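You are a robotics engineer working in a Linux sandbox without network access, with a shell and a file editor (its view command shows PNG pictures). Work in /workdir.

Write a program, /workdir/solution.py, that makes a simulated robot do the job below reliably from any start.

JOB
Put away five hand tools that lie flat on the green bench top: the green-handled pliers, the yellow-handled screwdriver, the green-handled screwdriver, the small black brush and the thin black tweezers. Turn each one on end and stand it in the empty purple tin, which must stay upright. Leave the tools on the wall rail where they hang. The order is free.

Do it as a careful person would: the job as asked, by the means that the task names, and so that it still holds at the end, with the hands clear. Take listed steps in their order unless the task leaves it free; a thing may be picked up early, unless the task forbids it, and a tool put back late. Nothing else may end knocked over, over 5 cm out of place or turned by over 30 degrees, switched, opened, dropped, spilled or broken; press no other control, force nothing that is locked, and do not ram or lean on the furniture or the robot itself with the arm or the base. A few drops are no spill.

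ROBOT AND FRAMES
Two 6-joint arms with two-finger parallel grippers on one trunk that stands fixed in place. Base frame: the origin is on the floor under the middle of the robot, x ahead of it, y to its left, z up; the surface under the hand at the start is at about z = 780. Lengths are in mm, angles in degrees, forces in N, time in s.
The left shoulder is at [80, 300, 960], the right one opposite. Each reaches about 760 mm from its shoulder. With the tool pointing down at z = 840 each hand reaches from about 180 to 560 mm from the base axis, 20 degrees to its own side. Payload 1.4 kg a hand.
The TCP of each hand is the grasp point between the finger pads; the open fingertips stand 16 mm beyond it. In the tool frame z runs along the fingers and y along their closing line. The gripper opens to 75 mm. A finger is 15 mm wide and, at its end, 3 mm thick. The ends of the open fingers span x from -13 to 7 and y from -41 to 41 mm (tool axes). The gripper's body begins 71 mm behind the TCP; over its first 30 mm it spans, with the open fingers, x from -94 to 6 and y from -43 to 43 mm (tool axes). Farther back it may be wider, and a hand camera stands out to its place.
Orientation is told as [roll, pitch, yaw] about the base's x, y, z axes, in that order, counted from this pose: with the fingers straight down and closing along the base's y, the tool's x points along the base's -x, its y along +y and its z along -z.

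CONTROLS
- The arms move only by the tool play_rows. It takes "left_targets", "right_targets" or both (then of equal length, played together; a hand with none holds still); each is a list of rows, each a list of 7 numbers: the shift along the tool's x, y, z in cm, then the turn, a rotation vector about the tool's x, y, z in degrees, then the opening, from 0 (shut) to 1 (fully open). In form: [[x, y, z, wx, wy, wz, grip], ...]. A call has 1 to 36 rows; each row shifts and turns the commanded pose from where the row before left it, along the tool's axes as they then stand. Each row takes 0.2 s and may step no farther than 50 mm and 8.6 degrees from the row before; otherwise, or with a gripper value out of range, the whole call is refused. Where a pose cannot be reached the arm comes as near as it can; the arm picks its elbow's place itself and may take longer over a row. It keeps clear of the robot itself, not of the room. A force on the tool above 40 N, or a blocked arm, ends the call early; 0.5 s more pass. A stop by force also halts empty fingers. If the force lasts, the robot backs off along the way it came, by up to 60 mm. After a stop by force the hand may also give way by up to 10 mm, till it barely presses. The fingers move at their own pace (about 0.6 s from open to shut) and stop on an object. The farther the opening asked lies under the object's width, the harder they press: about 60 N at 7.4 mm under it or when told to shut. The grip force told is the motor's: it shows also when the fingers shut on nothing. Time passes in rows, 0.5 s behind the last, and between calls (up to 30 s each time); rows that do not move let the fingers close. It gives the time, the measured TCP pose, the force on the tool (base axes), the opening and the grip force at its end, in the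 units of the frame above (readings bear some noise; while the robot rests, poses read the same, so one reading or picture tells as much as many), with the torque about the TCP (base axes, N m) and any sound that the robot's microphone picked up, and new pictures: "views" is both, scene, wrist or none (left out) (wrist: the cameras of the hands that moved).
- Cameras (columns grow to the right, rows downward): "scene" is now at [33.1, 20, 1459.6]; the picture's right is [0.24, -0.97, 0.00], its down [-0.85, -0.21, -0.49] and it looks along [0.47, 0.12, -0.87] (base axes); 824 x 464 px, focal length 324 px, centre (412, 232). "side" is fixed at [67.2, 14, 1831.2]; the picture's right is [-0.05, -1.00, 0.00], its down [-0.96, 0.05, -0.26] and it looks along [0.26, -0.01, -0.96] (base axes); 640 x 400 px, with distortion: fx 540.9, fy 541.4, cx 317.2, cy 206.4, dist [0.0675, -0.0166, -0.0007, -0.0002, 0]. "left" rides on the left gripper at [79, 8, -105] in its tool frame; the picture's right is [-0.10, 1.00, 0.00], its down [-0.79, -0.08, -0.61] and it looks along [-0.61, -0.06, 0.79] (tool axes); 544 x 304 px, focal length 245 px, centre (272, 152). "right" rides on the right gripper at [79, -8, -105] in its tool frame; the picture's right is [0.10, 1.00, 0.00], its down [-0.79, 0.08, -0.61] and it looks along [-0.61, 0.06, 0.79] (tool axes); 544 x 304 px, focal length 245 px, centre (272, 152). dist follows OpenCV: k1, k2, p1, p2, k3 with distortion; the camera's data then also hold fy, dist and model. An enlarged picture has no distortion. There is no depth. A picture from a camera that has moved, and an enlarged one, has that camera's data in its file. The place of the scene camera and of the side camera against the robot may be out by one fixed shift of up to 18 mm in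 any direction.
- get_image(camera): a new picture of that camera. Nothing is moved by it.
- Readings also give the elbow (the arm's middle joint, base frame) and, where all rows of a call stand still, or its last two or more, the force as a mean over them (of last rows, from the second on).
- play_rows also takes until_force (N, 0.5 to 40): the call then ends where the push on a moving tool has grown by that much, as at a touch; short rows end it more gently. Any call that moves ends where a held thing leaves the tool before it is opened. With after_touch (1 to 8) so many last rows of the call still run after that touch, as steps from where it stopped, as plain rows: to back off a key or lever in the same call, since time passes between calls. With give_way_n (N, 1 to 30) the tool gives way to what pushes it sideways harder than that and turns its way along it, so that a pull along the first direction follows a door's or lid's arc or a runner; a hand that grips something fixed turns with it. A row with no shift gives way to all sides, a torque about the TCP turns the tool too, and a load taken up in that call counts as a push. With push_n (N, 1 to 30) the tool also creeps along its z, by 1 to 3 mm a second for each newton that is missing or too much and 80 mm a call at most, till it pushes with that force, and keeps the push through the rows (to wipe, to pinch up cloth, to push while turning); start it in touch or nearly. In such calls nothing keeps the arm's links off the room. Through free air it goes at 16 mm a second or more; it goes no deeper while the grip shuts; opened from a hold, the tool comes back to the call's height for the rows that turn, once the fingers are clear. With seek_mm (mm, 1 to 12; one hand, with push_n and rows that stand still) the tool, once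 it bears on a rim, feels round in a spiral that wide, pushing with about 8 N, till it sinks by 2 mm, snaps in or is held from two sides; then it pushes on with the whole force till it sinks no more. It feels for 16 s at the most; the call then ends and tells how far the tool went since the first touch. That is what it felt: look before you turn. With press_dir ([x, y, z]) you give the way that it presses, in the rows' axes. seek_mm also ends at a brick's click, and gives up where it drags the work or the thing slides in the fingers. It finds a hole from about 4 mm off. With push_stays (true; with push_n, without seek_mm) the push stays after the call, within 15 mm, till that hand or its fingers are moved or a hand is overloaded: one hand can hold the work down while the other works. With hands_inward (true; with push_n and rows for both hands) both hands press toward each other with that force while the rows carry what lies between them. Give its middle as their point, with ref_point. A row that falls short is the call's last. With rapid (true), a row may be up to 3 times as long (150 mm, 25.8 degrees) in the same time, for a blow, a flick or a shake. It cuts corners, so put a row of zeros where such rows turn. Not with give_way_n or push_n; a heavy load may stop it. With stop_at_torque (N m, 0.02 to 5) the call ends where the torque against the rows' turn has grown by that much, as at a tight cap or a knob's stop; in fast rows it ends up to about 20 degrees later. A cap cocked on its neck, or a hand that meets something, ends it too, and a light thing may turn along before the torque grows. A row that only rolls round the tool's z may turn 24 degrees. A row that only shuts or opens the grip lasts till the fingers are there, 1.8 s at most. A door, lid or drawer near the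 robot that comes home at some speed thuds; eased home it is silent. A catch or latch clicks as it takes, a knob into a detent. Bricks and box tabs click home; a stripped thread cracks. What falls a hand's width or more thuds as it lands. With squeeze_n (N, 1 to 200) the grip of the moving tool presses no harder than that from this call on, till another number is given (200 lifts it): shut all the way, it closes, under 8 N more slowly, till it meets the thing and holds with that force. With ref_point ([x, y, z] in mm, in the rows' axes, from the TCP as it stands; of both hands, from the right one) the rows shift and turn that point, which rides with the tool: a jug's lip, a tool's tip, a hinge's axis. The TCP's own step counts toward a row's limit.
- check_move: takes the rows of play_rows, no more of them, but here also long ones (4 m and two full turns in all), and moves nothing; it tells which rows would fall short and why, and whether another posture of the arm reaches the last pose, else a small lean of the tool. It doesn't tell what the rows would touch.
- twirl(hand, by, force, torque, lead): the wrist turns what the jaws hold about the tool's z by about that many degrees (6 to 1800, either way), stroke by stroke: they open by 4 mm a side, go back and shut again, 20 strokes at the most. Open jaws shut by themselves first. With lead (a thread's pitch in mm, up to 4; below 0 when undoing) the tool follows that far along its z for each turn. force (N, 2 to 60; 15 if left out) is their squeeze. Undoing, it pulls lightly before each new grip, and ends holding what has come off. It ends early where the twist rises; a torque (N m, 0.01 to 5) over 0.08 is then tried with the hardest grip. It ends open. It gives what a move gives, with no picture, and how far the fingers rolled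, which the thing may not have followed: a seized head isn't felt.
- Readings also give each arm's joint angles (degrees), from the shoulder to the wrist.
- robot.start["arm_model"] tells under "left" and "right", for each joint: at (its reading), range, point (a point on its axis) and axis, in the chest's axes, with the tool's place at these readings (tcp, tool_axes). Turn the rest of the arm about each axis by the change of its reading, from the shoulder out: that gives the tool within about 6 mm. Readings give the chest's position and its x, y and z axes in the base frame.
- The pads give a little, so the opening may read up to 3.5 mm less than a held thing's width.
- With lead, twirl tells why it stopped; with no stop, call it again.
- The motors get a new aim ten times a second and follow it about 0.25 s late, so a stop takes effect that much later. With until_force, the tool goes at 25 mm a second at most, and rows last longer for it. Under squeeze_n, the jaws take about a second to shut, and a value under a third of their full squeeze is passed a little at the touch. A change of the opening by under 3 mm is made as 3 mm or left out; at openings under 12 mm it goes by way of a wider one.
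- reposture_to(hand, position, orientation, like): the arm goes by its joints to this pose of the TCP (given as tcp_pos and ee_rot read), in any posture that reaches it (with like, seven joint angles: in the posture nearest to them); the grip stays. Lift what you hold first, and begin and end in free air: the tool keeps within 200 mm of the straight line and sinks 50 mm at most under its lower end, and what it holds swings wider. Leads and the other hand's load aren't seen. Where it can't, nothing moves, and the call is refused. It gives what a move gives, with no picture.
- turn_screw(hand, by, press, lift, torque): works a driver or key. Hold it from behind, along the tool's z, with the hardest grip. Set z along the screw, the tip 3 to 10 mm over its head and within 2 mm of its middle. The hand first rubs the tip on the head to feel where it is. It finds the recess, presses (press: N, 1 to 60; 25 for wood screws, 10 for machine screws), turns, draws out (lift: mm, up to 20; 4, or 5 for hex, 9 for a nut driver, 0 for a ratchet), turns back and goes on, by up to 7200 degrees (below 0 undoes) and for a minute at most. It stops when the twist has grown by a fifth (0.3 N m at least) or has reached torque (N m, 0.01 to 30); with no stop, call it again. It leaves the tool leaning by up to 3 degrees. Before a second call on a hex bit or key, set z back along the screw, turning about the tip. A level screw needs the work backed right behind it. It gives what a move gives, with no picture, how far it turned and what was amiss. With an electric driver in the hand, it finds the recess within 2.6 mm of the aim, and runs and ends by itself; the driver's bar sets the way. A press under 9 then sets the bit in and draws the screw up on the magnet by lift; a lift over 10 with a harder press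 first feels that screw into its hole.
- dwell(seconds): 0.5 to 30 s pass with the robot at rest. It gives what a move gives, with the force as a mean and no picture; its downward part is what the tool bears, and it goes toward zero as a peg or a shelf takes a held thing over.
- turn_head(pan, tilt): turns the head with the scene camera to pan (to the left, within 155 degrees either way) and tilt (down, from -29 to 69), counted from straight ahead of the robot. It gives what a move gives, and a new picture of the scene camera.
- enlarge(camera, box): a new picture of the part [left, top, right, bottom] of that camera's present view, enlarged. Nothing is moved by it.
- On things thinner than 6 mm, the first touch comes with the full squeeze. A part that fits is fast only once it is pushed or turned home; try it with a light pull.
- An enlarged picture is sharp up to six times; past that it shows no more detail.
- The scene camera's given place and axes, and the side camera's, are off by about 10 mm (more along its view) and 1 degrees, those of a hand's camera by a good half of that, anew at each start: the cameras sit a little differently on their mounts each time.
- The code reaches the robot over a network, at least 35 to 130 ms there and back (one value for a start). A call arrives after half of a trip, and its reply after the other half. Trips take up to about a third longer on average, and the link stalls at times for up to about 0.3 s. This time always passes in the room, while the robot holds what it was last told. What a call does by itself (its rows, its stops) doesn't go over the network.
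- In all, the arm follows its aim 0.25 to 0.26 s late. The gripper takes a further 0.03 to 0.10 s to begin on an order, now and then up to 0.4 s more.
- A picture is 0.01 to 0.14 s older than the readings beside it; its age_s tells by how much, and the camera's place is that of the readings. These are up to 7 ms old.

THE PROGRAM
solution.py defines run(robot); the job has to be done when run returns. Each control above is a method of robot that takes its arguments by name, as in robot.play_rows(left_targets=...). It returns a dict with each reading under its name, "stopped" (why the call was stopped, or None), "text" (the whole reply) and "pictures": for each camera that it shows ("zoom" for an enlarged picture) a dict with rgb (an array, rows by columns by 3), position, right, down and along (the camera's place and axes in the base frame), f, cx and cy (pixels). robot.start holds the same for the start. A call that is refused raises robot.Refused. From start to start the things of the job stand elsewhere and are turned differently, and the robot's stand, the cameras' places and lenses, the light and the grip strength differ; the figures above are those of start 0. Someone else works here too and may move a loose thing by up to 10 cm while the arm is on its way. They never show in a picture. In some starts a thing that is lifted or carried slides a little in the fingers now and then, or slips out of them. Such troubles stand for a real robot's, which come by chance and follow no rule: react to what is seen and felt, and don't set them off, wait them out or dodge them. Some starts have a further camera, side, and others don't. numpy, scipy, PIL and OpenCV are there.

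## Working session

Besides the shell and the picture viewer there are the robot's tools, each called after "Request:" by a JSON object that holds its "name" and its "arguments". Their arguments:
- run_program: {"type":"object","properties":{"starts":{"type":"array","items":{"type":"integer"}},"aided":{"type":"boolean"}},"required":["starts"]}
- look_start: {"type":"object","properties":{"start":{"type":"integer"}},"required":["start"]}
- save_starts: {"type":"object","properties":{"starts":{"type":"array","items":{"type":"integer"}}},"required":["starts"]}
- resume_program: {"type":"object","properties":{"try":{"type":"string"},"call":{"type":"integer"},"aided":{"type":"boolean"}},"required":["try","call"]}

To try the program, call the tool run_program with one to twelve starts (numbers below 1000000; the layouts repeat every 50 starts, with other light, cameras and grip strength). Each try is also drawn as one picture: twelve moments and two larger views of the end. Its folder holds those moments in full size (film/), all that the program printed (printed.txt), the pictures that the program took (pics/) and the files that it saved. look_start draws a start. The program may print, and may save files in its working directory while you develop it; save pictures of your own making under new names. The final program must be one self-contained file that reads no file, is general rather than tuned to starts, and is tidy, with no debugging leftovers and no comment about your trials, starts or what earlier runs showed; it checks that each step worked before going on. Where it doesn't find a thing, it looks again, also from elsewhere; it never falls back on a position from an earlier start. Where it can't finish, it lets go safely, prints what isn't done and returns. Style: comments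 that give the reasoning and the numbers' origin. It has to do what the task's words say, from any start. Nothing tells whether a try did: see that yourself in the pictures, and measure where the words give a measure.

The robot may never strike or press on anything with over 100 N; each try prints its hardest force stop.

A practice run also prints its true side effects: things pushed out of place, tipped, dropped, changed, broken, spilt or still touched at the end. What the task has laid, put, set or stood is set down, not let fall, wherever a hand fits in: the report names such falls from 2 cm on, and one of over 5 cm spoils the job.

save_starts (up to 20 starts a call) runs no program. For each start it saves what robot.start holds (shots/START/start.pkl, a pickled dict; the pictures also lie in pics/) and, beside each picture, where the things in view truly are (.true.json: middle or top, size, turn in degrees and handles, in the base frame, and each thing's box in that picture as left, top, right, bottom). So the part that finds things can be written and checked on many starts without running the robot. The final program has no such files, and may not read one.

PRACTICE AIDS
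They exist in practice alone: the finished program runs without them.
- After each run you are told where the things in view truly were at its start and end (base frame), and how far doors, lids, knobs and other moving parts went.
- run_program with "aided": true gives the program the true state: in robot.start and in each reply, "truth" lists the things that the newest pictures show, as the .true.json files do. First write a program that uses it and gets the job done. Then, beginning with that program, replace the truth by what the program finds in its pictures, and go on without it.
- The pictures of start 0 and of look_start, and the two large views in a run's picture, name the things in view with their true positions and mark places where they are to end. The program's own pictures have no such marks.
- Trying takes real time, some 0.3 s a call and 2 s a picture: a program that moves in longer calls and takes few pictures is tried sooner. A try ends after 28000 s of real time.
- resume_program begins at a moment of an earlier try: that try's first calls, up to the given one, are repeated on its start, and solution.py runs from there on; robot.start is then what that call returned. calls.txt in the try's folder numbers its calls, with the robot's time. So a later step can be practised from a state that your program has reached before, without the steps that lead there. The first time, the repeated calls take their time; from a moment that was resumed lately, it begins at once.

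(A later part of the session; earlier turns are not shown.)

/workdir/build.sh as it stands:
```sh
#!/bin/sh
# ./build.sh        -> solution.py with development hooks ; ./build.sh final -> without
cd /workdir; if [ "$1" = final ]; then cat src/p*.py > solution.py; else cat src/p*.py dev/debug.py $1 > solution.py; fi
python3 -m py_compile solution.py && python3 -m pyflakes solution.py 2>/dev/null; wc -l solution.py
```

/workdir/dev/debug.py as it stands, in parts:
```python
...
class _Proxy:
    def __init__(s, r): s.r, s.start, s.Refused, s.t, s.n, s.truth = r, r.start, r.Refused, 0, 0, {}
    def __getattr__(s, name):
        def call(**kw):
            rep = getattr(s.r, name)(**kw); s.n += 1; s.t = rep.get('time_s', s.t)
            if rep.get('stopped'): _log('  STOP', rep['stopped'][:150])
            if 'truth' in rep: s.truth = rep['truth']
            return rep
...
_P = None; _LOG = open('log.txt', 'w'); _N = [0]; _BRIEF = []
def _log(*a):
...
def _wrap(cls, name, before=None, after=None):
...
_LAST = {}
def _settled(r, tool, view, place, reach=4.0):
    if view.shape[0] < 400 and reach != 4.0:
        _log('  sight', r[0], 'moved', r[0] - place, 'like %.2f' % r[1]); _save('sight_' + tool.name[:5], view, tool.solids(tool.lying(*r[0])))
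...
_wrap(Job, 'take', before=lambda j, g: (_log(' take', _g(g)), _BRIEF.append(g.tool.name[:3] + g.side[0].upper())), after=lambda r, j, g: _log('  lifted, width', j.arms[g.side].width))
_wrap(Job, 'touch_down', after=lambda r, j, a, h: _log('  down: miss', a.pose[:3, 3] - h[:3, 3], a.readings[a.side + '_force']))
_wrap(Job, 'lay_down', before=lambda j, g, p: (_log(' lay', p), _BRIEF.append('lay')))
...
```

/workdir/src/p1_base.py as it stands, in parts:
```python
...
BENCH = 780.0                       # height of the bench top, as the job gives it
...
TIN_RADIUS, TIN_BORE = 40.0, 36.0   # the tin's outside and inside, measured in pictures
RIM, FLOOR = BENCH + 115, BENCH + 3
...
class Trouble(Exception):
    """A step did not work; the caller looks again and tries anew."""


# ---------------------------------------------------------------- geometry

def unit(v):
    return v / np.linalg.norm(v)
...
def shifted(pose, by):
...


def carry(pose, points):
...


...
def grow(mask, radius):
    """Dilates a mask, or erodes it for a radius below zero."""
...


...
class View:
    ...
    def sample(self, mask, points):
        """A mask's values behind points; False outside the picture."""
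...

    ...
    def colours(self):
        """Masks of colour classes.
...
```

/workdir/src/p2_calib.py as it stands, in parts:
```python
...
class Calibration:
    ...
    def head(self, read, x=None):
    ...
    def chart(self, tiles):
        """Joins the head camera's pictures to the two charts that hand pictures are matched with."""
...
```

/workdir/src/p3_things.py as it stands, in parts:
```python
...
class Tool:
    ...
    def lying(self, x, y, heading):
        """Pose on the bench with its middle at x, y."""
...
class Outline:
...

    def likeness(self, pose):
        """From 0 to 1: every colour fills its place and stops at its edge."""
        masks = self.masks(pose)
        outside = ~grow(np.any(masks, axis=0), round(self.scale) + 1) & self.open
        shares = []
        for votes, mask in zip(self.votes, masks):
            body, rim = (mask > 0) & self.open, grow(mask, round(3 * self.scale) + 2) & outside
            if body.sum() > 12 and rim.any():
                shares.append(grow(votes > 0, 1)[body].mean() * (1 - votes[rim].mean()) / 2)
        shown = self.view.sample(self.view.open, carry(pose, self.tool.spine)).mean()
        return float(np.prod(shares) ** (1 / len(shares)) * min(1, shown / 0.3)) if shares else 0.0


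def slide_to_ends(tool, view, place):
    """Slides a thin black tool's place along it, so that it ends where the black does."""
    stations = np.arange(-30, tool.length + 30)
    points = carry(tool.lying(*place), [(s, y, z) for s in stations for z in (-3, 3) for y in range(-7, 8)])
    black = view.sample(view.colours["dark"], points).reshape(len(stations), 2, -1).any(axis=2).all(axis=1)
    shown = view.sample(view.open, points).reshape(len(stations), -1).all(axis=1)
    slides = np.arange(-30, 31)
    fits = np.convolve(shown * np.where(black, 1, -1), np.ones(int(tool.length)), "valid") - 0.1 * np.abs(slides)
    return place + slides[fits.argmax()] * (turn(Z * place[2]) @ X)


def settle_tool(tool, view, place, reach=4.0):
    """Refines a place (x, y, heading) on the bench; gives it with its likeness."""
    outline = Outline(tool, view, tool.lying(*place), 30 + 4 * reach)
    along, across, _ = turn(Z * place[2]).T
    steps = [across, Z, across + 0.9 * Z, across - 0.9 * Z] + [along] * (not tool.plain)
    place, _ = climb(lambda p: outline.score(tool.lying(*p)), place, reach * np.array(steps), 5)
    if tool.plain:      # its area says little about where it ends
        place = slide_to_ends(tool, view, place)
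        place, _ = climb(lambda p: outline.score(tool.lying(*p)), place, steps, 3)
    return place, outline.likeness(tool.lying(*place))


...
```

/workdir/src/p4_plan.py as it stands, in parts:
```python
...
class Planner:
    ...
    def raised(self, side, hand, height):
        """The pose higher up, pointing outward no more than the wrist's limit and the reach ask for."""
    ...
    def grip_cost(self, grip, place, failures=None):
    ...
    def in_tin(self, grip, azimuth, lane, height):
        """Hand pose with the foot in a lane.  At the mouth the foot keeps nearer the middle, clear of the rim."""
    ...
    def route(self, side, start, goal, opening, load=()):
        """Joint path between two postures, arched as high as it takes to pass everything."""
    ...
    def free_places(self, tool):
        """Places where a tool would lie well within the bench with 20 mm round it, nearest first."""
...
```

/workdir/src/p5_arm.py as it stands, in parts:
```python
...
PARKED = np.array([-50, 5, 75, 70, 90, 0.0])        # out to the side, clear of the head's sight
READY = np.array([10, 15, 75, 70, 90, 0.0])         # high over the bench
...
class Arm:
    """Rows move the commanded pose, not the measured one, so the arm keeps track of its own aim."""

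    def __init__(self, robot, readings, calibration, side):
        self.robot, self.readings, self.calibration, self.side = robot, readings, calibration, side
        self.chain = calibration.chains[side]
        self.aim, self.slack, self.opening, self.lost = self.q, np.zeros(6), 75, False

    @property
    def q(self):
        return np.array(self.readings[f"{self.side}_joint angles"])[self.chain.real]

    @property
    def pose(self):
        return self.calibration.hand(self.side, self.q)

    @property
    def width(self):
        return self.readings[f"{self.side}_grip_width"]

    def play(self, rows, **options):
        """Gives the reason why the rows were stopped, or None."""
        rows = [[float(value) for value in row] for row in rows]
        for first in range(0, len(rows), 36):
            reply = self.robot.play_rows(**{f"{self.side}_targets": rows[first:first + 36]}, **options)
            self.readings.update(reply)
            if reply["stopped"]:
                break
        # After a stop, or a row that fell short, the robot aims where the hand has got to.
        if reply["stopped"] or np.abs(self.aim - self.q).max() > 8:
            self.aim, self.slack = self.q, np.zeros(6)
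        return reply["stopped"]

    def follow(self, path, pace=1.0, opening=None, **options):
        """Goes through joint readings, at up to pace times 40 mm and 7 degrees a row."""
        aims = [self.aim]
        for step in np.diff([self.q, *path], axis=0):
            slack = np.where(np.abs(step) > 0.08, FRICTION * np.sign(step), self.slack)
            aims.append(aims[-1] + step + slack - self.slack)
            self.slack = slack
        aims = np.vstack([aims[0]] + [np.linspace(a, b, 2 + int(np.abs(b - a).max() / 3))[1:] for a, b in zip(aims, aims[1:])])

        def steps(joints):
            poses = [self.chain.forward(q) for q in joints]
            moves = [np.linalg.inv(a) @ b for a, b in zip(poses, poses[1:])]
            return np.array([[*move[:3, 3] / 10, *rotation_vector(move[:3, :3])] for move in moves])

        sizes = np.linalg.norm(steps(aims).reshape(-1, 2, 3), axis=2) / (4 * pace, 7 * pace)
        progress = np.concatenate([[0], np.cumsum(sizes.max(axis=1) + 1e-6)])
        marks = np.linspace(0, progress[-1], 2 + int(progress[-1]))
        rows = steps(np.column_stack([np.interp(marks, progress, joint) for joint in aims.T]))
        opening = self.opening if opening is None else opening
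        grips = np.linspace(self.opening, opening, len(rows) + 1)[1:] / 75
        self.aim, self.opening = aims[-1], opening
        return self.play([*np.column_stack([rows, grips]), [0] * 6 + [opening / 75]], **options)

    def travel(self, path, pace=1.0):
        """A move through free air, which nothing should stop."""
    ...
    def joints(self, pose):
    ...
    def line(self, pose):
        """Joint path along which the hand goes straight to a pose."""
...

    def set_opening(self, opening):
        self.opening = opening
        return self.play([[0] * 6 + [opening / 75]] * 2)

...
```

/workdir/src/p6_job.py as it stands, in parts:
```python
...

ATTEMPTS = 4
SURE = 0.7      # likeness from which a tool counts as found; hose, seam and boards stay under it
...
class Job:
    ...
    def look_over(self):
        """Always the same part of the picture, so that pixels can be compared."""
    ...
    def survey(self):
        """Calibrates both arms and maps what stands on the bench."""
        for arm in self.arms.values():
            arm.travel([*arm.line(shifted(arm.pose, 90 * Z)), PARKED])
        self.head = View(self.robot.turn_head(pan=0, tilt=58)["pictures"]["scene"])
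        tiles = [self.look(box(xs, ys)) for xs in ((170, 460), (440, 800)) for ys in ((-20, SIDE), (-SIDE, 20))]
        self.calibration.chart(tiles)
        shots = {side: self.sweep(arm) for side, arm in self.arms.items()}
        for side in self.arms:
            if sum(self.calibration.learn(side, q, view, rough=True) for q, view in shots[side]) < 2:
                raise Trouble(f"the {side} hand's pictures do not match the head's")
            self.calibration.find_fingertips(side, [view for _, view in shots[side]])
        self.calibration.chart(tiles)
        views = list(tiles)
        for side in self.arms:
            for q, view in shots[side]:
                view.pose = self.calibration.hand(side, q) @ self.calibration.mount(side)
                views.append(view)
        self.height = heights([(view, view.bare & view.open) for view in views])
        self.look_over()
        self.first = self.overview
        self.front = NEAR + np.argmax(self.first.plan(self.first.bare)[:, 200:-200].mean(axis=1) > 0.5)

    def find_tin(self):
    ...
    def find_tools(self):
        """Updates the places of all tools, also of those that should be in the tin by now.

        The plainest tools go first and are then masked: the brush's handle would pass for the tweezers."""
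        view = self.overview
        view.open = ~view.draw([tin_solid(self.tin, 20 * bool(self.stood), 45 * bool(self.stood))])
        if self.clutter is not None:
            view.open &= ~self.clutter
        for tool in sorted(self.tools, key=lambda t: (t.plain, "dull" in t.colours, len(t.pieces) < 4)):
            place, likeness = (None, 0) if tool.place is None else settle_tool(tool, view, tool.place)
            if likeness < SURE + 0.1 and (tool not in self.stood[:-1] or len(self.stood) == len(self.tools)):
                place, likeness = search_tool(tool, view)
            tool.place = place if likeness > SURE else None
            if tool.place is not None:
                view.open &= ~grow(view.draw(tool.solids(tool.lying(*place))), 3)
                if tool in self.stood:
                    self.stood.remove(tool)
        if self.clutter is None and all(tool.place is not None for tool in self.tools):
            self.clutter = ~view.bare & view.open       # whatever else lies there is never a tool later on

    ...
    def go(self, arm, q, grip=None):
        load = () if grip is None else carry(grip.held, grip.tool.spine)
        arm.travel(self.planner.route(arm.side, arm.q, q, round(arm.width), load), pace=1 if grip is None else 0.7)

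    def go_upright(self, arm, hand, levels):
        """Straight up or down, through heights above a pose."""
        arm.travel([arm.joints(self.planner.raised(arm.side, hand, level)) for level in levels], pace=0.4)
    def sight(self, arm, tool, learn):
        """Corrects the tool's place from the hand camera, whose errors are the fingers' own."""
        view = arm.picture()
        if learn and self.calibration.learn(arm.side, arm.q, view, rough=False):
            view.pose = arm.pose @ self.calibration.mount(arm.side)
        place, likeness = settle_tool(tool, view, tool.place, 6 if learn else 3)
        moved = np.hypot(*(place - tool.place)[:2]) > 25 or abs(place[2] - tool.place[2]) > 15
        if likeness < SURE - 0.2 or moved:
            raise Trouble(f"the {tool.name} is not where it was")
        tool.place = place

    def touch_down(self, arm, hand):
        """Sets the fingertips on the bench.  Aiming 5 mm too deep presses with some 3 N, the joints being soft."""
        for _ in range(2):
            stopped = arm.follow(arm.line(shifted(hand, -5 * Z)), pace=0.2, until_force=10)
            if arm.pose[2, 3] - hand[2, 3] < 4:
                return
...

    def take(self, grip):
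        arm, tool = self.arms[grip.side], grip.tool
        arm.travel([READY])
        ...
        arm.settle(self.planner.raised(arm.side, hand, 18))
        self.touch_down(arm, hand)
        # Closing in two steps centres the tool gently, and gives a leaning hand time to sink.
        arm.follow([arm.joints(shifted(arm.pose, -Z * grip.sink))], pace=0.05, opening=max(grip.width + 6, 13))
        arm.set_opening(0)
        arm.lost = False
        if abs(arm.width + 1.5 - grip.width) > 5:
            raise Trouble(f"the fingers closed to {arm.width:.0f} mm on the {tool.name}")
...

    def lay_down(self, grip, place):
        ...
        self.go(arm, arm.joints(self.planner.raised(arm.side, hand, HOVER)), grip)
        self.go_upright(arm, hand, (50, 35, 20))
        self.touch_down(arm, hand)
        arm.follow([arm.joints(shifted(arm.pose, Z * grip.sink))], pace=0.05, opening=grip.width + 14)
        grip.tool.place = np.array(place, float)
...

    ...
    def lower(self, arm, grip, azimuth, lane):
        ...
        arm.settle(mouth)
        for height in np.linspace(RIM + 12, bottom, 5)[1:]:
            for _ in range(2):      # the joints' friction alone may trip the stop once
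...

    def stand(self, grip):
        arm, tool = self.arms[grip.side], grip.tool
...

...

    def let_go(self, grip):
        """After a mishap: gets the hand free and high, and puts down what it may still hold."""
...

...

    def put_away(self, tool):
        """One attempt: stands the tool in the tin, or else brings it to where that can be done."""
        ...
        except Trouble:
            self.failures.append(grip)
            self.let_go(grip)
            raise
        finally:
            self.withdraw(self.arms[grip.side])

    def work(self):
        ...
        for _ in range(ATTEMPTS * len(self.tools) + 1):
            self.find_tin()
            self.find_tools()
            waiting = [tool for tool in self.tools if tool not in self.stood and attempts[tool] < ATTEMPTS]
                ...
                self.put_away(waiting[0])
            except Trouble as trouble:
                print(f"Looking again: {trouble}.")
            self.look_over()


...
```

View /workdir/v/a.png

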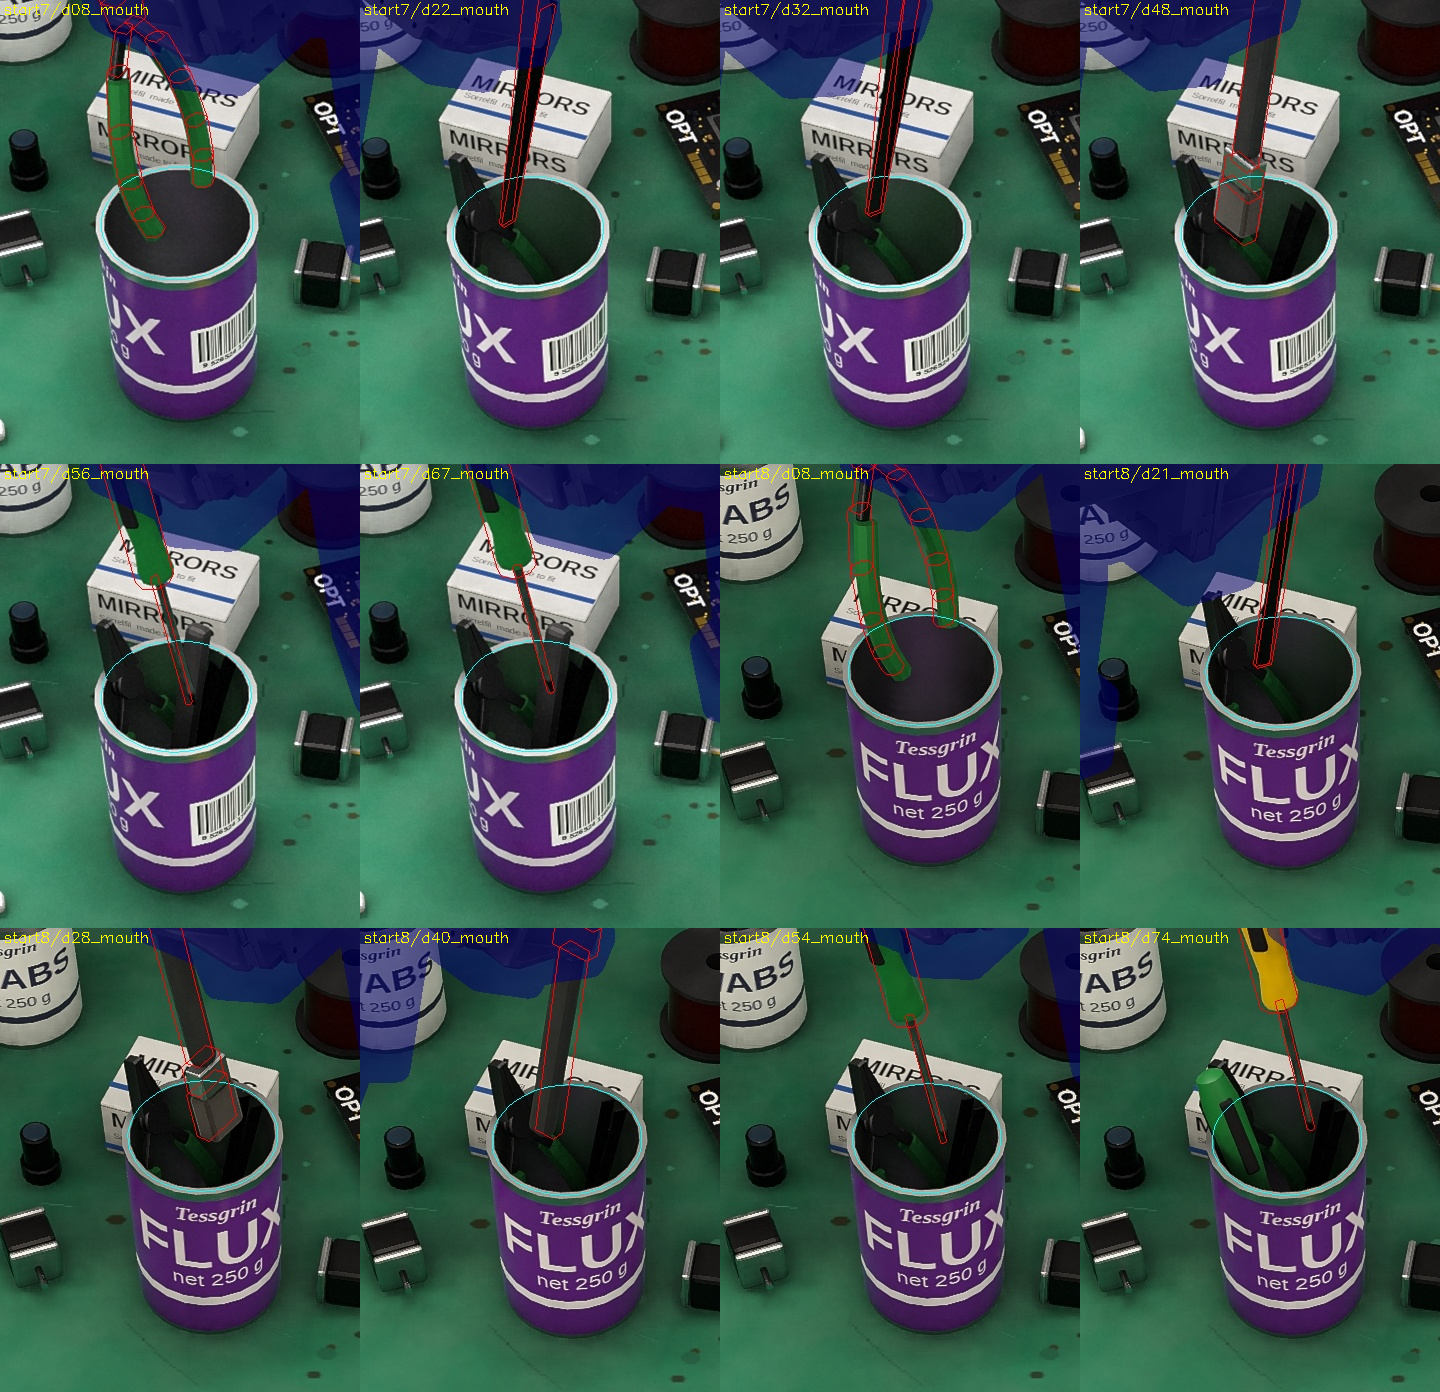

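```bash
cd /workdir; for s in 0 7 8; do stat -c '%y %n' runs/007_start$s/d01_tin.jpg runs/007_start$s/log.txt; done; sed 's/: the force on.*//' runs/007_start0/log.txt | cut -c1-170 | grep -v "search\|sight" | head -70; nproc
```

```text
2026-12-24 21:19:32.855986274 +0000 runs/007_start0/d01_tin.jpg
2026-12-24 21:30:45.957270810 +0000 runs/007_start0/log.txt
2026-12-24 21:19:29.024836095 +0000 runs/007_start7/d01_tin.jpg
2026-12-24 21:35:53.697285522 +0000 runs/007_start7/log.txt
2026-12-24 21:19:28.617238429 +0000 runs/007_start8/d01_tin.jpg
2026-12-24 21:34:44.133282196 +0000 runs/007_start8/log.txt
   75 c36 survey [ -9.    7.6 -11.9   0.2   0.1  -1.3] cpu 7
   75 c36   tin [ 412.9 -134.2]
   75 c36 PUT pliers [ 361.5 -235.5  269.5]
   75 c36   fetch 2.6 ('pliers', 'right', 28, -1, 10, 0) (420, 30, 330)
   75 c36  take ('pliers', 'right', 28, -1, 10, 0)
   96 c39   no match right
  102 c44   down: miss [-0.1 -0.1  1. ] [-1.7, -1.0, 6.7]
  107 c47   lifted, width 17.1
  107 c47  lay (420, 30, 330)
  117 c50   down: miss [-1.1  1.2  1.3] [2.3, 1.7, 3.8]
  127 c56   tin [ 413.1 -134.4]
  127 c56 PUT pliers [417.7  28.5 329.6]
  127 c56  take ('pliers', 'right', 28, 1, 20, 0)
  142 c65   down: miss [-2.6 -2.2  2. ] [0.4, -0.4, 4.8]
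  147 c68   lifted, width 16.5
  153 c71   tally [1089.8  148.3]
  153 c71   examined: foot moved [ 8.2  1.  -3.5] turn [-0.1  1.6  0.3] foot [ 333.3 -218.2  828.9] q [  6.1 -24.1 141.5  11.9  60.1 -27.4]
  153 c72   tin [ 413.2 -134.6]
  157 c74   tin [ 413.2 -134.6]
  167 c81   lowered: left -0.6 az 45 [-6  0] foot [-5.6 -4.1  7.8] [-0.7, 0.3, 0.8]
  172 c84  stood
  178 c88   tin [ 413.1 -134.5]
  178 c88 PUT tweezers [526.6 212.6 313.3]
  178 c88   fetch 2.5 ('tweezers', 'left', 80, -1, -10, 10) (480, 90, 270)
  178 c88  take ('tweezers', 'left', 80, -1, -10, 10)
  194 c98   STOP stopped in row 3 (left hand)
  196 c99   down: miss [-0.7 -0.5 -2.6] [0.2, 0.0, 3.6]
  201 c102   lifted, width 1.1
  201 c102  lay (480, 90, 270)
  207 c105   down: miss [-0.1 -1.3 -0.6] [-1.7, 1.2, 2.6]
  219 c111   tin [ 414.8 -135.5]
  219 c111 PUT tweezers [482.8  85.  270.2]
  219 c111  take ('tweezers', 'left', 13, 1, 20, 0)
  235 c120   down: miss [2.2 0.5 1.3] [0.1, 0.2, 2.7]
  239 c123   lifted, width 1.4
  247 c125   tally [412.1 274.4]
  247 c125   examined: foot moved [ 1.  -1.2  8. ] turn [-0. -1.  0.] foot [373.9 -55.2 931.1] q [ 41.5  12.7  92.2  21.8  67.1 -13.3]
  247 c126   tin [ 414.8 -135.2]
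  251 c128   tin [ 414.6 -135.2]
  262 c135   lowered: left 1.1 az -71 [-18   0] foot [-4.8 16.8 17.6] [-0.3, -0.6, 1.1]
  266 c138  stood
  273 c142   tin [ 414.6 -135.1]
  273 c142 PUT brush [282.8 -49.9 452.8]
  273 c142  take ('brush', 'right', 108, -1, 20, -10)
  287 c150   down: miss [0.3 0.1 3.8] [-2.1, -2.1, 4.6]
  291 c153   lifted, width 21.3
  298 c155   tally [715.1  60.6]
  298 c155   examined: foot moved [ 8.1  0.  -2. ] turn [ 0.8 -0.2  2.1] foot [ 338.6 -220.2  834.4] q [  4.6 -23.9 142.9  10.3  58.6 -28.3]
  298 c156   tin [ 415.1 -135. ]
  304 c158   tin [ 415.1 -135. ]
  314 c164   lowered: left -1.3 az 45 [-20   0] foot [-16.8 -14.4   9.7] [-0.2, 0.1, 1.6]
  318 c167  stood
  324 c171   tin [ 415.  -134.9]
  324 c171 PUT green-handled screwdriver [ 312.7 -254.   269.5]
  324 c171   fetch 0.1 ('green-ha', 'right', 78, -1, 0, 0) (270, -270, 270)
  324 c171  take ('green-ha', 'right', 78, -1, 0, 0)
  335 c174   no match right
  340 c179   down: miss [-0.4  0.6 -0.8] [-1.7, -2.8, 7.6]
  345 c182   lifted, width 16.8
  345 c182  lay (270, -270, 270)
  350 c185   down: miss [-1.7  0.3 -0.9] [-0.5, 0.6, 9.3]
  360 c191   tin [ 415.  -134.9]
  360 c191 PUT green-handled screwdriver [ 274.5 -272.   268.9]
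  360 c191  take ('green-ha', 'right', 24, 1, 20, 0)
  370 c194   no match right
  378 c201   STOP stopped in row 7 (right hand)
  379 c202   STOP stopped in row 3 (right hand)
  379 c202   down: miss [-1.4 -1.2  3.9] [1.6, 2.2, 0.0]
  383 c205   lifted, width 15.7
  389 c208   tally [321.1 245.8]
2
```

```bash
cd /workdir; cp -r src src_007; python3 - <<'E'
import re
def sub(path, old, new):
    s=open(path).read(); assert s.count(old)==1, (path, old[:50], s.count(old)); open(path,'w').write(s.replace(old,new))
p='src/p3_things.py'
sub(p, s:=open(p).read()[open(p).read().index('    def likeness(self, pose):'):open(p).read().index('def slide_to_ends')], '''    def likeness(self, pose, near):
        """From 0 to 1: every colour fills its place and stops at its edge.

        From near, the picture cuts the tool off and shiny parts mirror the hand, so there the areas rule."""
        masks = self.masks(pose)
        whole = np.any(masks, axis=0)
        outside = ~grow(whole, round(self.scale) + 1) & self.open
        shares, areas = [], []
        for votes, mask in zip(self.votes, masks):
            body, rim = (mask > 0) & self.open, grow(mask, round(3 * self.scale) + 2) & outside
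            if body.sum() > 12 and rim.any():
                shares.append(grow(votes > 0, 1 + near)[body].mean() * (1 - votes[rim].mean()) / 2)
                areas.append(body.sum())
        if not shares:
            return 0.0
        shown = self.view.sample(self.view.open, carry(pose, self.tool.spine)).mean()
        if near:
            return np.average(shares, weights=areas) * min(1, shown / 0.15)
        return np.prod(shares) ** (1 / len(shares)) * min(1, shown / 0.5, self.open[whole].mean() / 0.5)


''')
sub(p,'def settle_tool(tool, view, place, reach=4.0):','def settle_tool(tool, view, place, reach=4.0, near=False):')
sub(p,'outline.likeness(tool.lying(*place))','outline.likeness(tool.lying(*place), near)')

p='src/p5_arm.py'
sub(p,'self.aim, self.slack, self.opening, self.lost = self.q, np.zeros(6), 75, False','self.aim, self.slack, self.opening = self.q, np.zeros(6), 75')
sub(p,'''    def play(self, rows, **options):''','''    @property
    def holds(self):
        """Empty fingers read 0, the squeezed tweezers 1 mm."""
        return self.opening == 0 and self.width > 0.5

    def play(self, rows):''')
sub(p,'rows[first:first + 36]}, **options)','rows[first:first + 36]})')
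sub(p,'def follow(self, path, pace=1.0, opening=None, **options):','def follow(self, path, pace=1.0, opening=None):')
sub(p,'[0] * 6 + [opening / 75]], **options)','[0] * 6 + [opening / 75]])')
sub(p,'''    def set_opening(self, opening):''','''    def creep(self, pose, press=0):
        """A short step down, aimed press mm too deep; gives how far the hand stays above the pose.

        A stop on force would trip on the joints' friction.  But the joints yield by 2 mm a newton,
        so a blocked step of 20 mm presses with some 10 N at most, and shows in the readings."""
        goal, owed = shifted(pose, -press * Z), np.zeros(6)
        for _ in range(2):
            stopped = self.follow(self.line(goal), pace=0.2)
            if stopped:
                raise Trouble(f"the {self.side} hand was stopped on its way down: {stopped}")
            owed += self.joints(goal) - self.q
            short = self.pose[2, 3] - pose[2, 3]
            if short < 4:
                return short
            if short > 12:      # more than friction leaves over
                break
        self.follow([self.q - 0.7 * owed])      # eases off
        return short

    def set_opening(self, opening):''')

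p='src/p6_job.py'
s=open(p).read()
a,b=s.index('    def touch_down('),s.index('    def take(')
s=s[:a]+s[b:]
open(p,'w').write(s)
sub(p,'''        self.calibration.chart(tiles)
        shots =''','''        self.calibration.chart(tiles)
        self.look_over()
        self.first = self.overview
        shots =''')
sub(p,'''        self.look_over()
        self.first = self.overview
        self.front =''','''        self.first.pose = self.calibration.head(self.first.read)
        self.front =''')
sub(p,'''        if self.clutter is None and all(tool.place is not None for tool in self.tools):
            self.clutter = ~view.bare & view.open       # whatever else lies there is never a tool later on''','''        if self.clutter is None and all(tool.place is not None or tool in self.stood for tool in self.tools):
            self.clutter = ~view.colours["bench"] & view.open       # whatever else lies there is never a tool later on''')
sub(p,'''        arm.travel(self.planner.route(arm.side, arm.q, q, round(arm.width), load), pace=1 if grip is None else 0.7)
''','''        arm.travel(self.planner.route(arm.side, arm.q, q, round(arm.width), load), pace=1 if grip is None else 0.7)
        if grip is not None and not arm.holds:
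            raise Trouble(f"the {grip.tool.name} slipped from the fingers")
''')
sub(p,'6 if learn else 3)','6 if learn else 3, near=True)')
sub(p,'''        self.touch_down(arm, hand)
        # Closing''','''        if arm.creep(hand, press=5) > 6:
            raise Trouble("the fingers did not get down to the bench")
        # Closing''')
sub(p,'''        arm.lost = False
        if abs(arm.width + 1.5 - grip.width) > 5:''','''        if not arm.holds or abs(arm.width - grip.width) > 6:''')
sub(p,'''        self.go_upright(arm, hand, (50, 35, 20))
        self.touch_down(arm, hand)
''','''        self.go_upright(arm, hand, (50, 35))
        if arm.creep(shifted(hand, 18 * Z)) > 6 or arm.creep(hand, press=3) > 12:
            raise Trouble(f"the {grip.tool.name} does not get down to the bench")
''')
s=open(p).read()
a,b=s.index('        for height in np.linspace(RIM + 12, bottom, 5)'),s.index('    def stand(')
s=s[:a]+'''        for height in np.linspace(RIM + 12, bottom, 7)[1:]:
            short = arm.creep(self.planner.in_tin(grip, azimuth, lane, height))
            if short > 6:
                break
        return height + short - bottom

'''+s[b:]
a,b=s.index('    def let_go('),s.index('    def put_away(')
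s=s[:a]+'''    def let_go(self, grip, choice):
        """After a mishap: gets the hand free and high, and puts down what it may still hold."""
        arm, tool = self.arms[grip.side], grip.tool
        foot = carry(arm.pose, grip.foot)
        over_tin = np.linalg.norm(foot[:2] - self.tin) < TIN_RADIUS + 10 and foot[2] < arm.pose[2, 3] - 60
        if arm.opening == 0 and arm.pose[2, 3] < BENCH + 30:
            arm.set_opening(grip.opening)
        elif arm.opening == 0 and over_tin and not arm.holds and tool not in self.stood:
            self.stood.append(tool)     # it slipped out over the tin; the next look tells if it lies outside
        rise = max(BENCH + 90 - arm.pose[2, 3], (RIM + 50 - foot[2]) * over_tin)
        if rise > 5:
            arm.follow(arm.line(self.planner.raised(arm.side, arm.pose, rise)), pace=0.4)
        if arm.holds:
            places = self.planner.free_places(tool)[choice::4]
            costs = [self.planner.grip_cost(grip, place, failures=()) + rank / 50 for rank, place in enumerate(places)]
            if min(costs, default=np.inf) == np.inf:
                raise Trouble(f"there is no room to lay the {tool.name} down")
            self.lay_down(grip, places[np.argmin(costs)])

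    def withdraw(self, grip):
        """Brings the hand back to its side, empty."""
        arm = self.arms[grip.side]
        for attempt in range(4):
            try:
                self.let_go(grip, attempt)
                if np.abs(arm.q - PARKED).max() > 10:
                    self.go(arm, READY)
                    arm.follow([PARKED], opening=75)
                return
            except Trouble as trouble:
                print(f"Backing off: {trouble}.")
        raise Stuck(f"the {arm.side} arm cannot be brought back")

'''+s[b:]
open(p,'w').write(s)
sub(p,'''            self.failures.append(grip)
            self.let_go(grip)
            raise
        finally:
            self.withdraw(self.arms[grip.side])''','''            self.failures.append(grip)
            raise
        finally:
            self.withdraw(grip)''')
sub(p,'''            self.find_tin()
            self.find_tools()''','''            self.look_over()
            self.find_tin()
            self.find_tools()''')
sub(p,'''                print(f"Looking again: {trouble}.")
            self.look_over()
''','''                print(f"Looking again: {trouble}.")
''')
sub(p,'''    except Trouble as trouble:
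        print(f"Stopped''','''    except (Trouble, Stuck, robot.Refused) as trouble:
        print(f"Stopped''')
sub(p,'ATTEMPTS = 4','ATTEMPTS = 5')
sub('src/p1_base.py','''tries anew."""
''','''tries anew."""


class Stuck(Exception):
    """Nothing more can be tried."""
''')
d='dev/debug.py'
sub(d,'def _settled(r, tool, view, place, reach=4.0):\n    if view.shape[0] < 400 and reach != 4.0:','def _settled(r, tool, view, place, reach=4.0, near=False):\n    if near:')
sub(d,"_wrap(Job, 'touch_down', after=lambda r, j, a, h: _log('  down: miss', a.pose[:3, 3] - h[:3, 3], a.readings[a.side + '_force']))",
"_wrap(Arm, 'creep', before=lambda a, p, press=0: _LAST.update(n=_P.n), after=lambda r, a, p, press=0: _log('   creep%d x%d' % (press, _P.n - _LAST['n']), 'z %.0f' % p[2, 3], 'short %.1f' % r, (a.pose[:3, 3] - p[:3, 3])[:2], a.readings[a.side + '_force'], 'w', a.width))")
sub(d,"if rep.get('stopped'): _log('  STOP', rep['stopped'][:150])","if rep.get('stopped'): _log('  STOP', rep['stopped'][:250])\n            if name == 'play_rows':\n                lines = [l for l in rep['text'].split('\\n') if not l.startswith(('time_s', 'left_', 'right_', 'chest', 'head pan'))]\n                if ' '.join(lines) not in s.seen: s.seen.add(' '.join(lines)); _log('  TEXT', ' | '.join(lines)[:300])")
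sub(d,"s.r, s.start, s.Refused, s.t, s.n, s.truth = r, r.start, r.Refused, 0, 0, {}","s.r, s.start, s.Refused, s.t, s.n, s.truth, s.seen = r, r.start, r.Refused, 0, 0, {}, set()")
E
python3 - <<'E'
import pickle
L=pickle.load(open('/workdir/runs/005_start0/log.pkl','rb'))
for n,k,r in L:
    if n=='play_rows': print(r['text'][:900]); break
E
./build.sh; sed -n '/def withdraw/,$p' src/p6_job.py
```

```text
time_s: 1.6
left_tcp_pos: [395.7, 297.0, 970.1]
left_ee_rot: [-0.4, 0.8, -0.7]
left_force: [-1.4, -0.3, -2.2]
left_mean force: [-1.13, 0.27, -1.94]
left_moment: [0.01, -0.03, 0.0]
left_grip_width: 75.0
left_grasp_force: 0.1
left_joint angles: [0.4, 24.8, 0.0, 76.6, 79.4, 89.6, -0.3]
left_elbow: [191.0, 299.2, 1199.9]
right_tcp_pos: [399.4, -300.7, 884.3]
right_ee_rot: [-0.4, -0.5, 0.4]
right_force: [-0.1, -0.2, 0.0]
right_mean force: [-0.04, 0.06, -0.3]
right_moment: [0.01, 0.01, -0.01]
right_grip_width: 75.0
right_grasp_force: 0.1
right_joint angles: [0.1, 26.8, 0.0, 93.2, 59.5, 90.4, -0.3]
right_elbow: [199.1, -300.1, 1196.1]
left joints allow a turn about the tool's z of: [120.0, -120.0]
chest position: [0.1, 0.1, 959.9]
chest axes: [[1.0, 0.0, 0.0], [0.0, 1.0, 0.0], [0.0, 0.0, 1.0]]
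head pan, tilt: [14.2, 61.0]
1507 solution.py
    def withdraw(self, grip):
        """Brings the hand back to its side, empty."""
        arm = self.arms[grip.side]
        for attempt in range(4):
            try:
                self.let_go(grip, attempt)
                if np.abs(arm.q - PARKED).max() > 10:
                    self.go(arm, READY)
                    arm.follow([PARKED], opening=75)
                return
            except Trouble as trouble:
                print(f"Backing off: {trouble}.")
        raise Stuck(f"the {arm.side} arm cannot be brought back")

    def put_away(self, tool):
        """One attempt: stands the tool in the tin, or else brings it to where that can be done."""
        if tool.place is None:
            self.find_from_hands(tool)
        self.map_room(tool)
        cost, grip = self.planner.standing_grip(tool, tool.place, tool.rolls)
        goal = None
        if cost > 5:
            fetch = self.planner.fetch(tool)
            if fetch[0] + 3 < cost:
                _, grip, goal = fetch
        if grip is None:
            raise Trouble(f"there is no room to get at the {tool.name}")
        try:
            self.take(grip)
            if goal is None:
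                self.stand(grip)
            else:
                self.lay_down(grip, goal)
        except Trouble:
            self.failures.append(grip)
            raise
        finally:
            self.withdraw(grip)

    def work(self):
        self.survey()
        attempts = dict.fromkeys(self.tools, 0)
        for _ in range(ATTEMPTS * len(self.tools) + 1):
            self.look_over()
            self.find_tin()
            self.find_tools()
            waiting = [tool for tool in self.tools if tool not in self.stood and attempts[tool] < ATTEMPTS]
            if not waiting:
                return
            attempts[waiting[0]] += 1
            try:
                self.put_away(waiting[0])
            except Trouble as trouble:
                print(f"Looking again: {trouble}.")


def run(robot):
    job = Job(robot)
    try:
        job.work()
    except (Trouble, Stuck, robot.Refused) as trouble:
        print(f"Stopped: {trouble}.")
    for tool in job.tools:
        if tool not in job.stood:
            print(f"Not done: {tool.name} not in the tin.")
```

```bash
cd /workdir; sed -i "s/'chest', 'head pan'))\]/'chest', 'head pan')) and 'joints allow' not in l]/" dev/debug.py; ./build.sh
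```

```text
1507 solution.py
```

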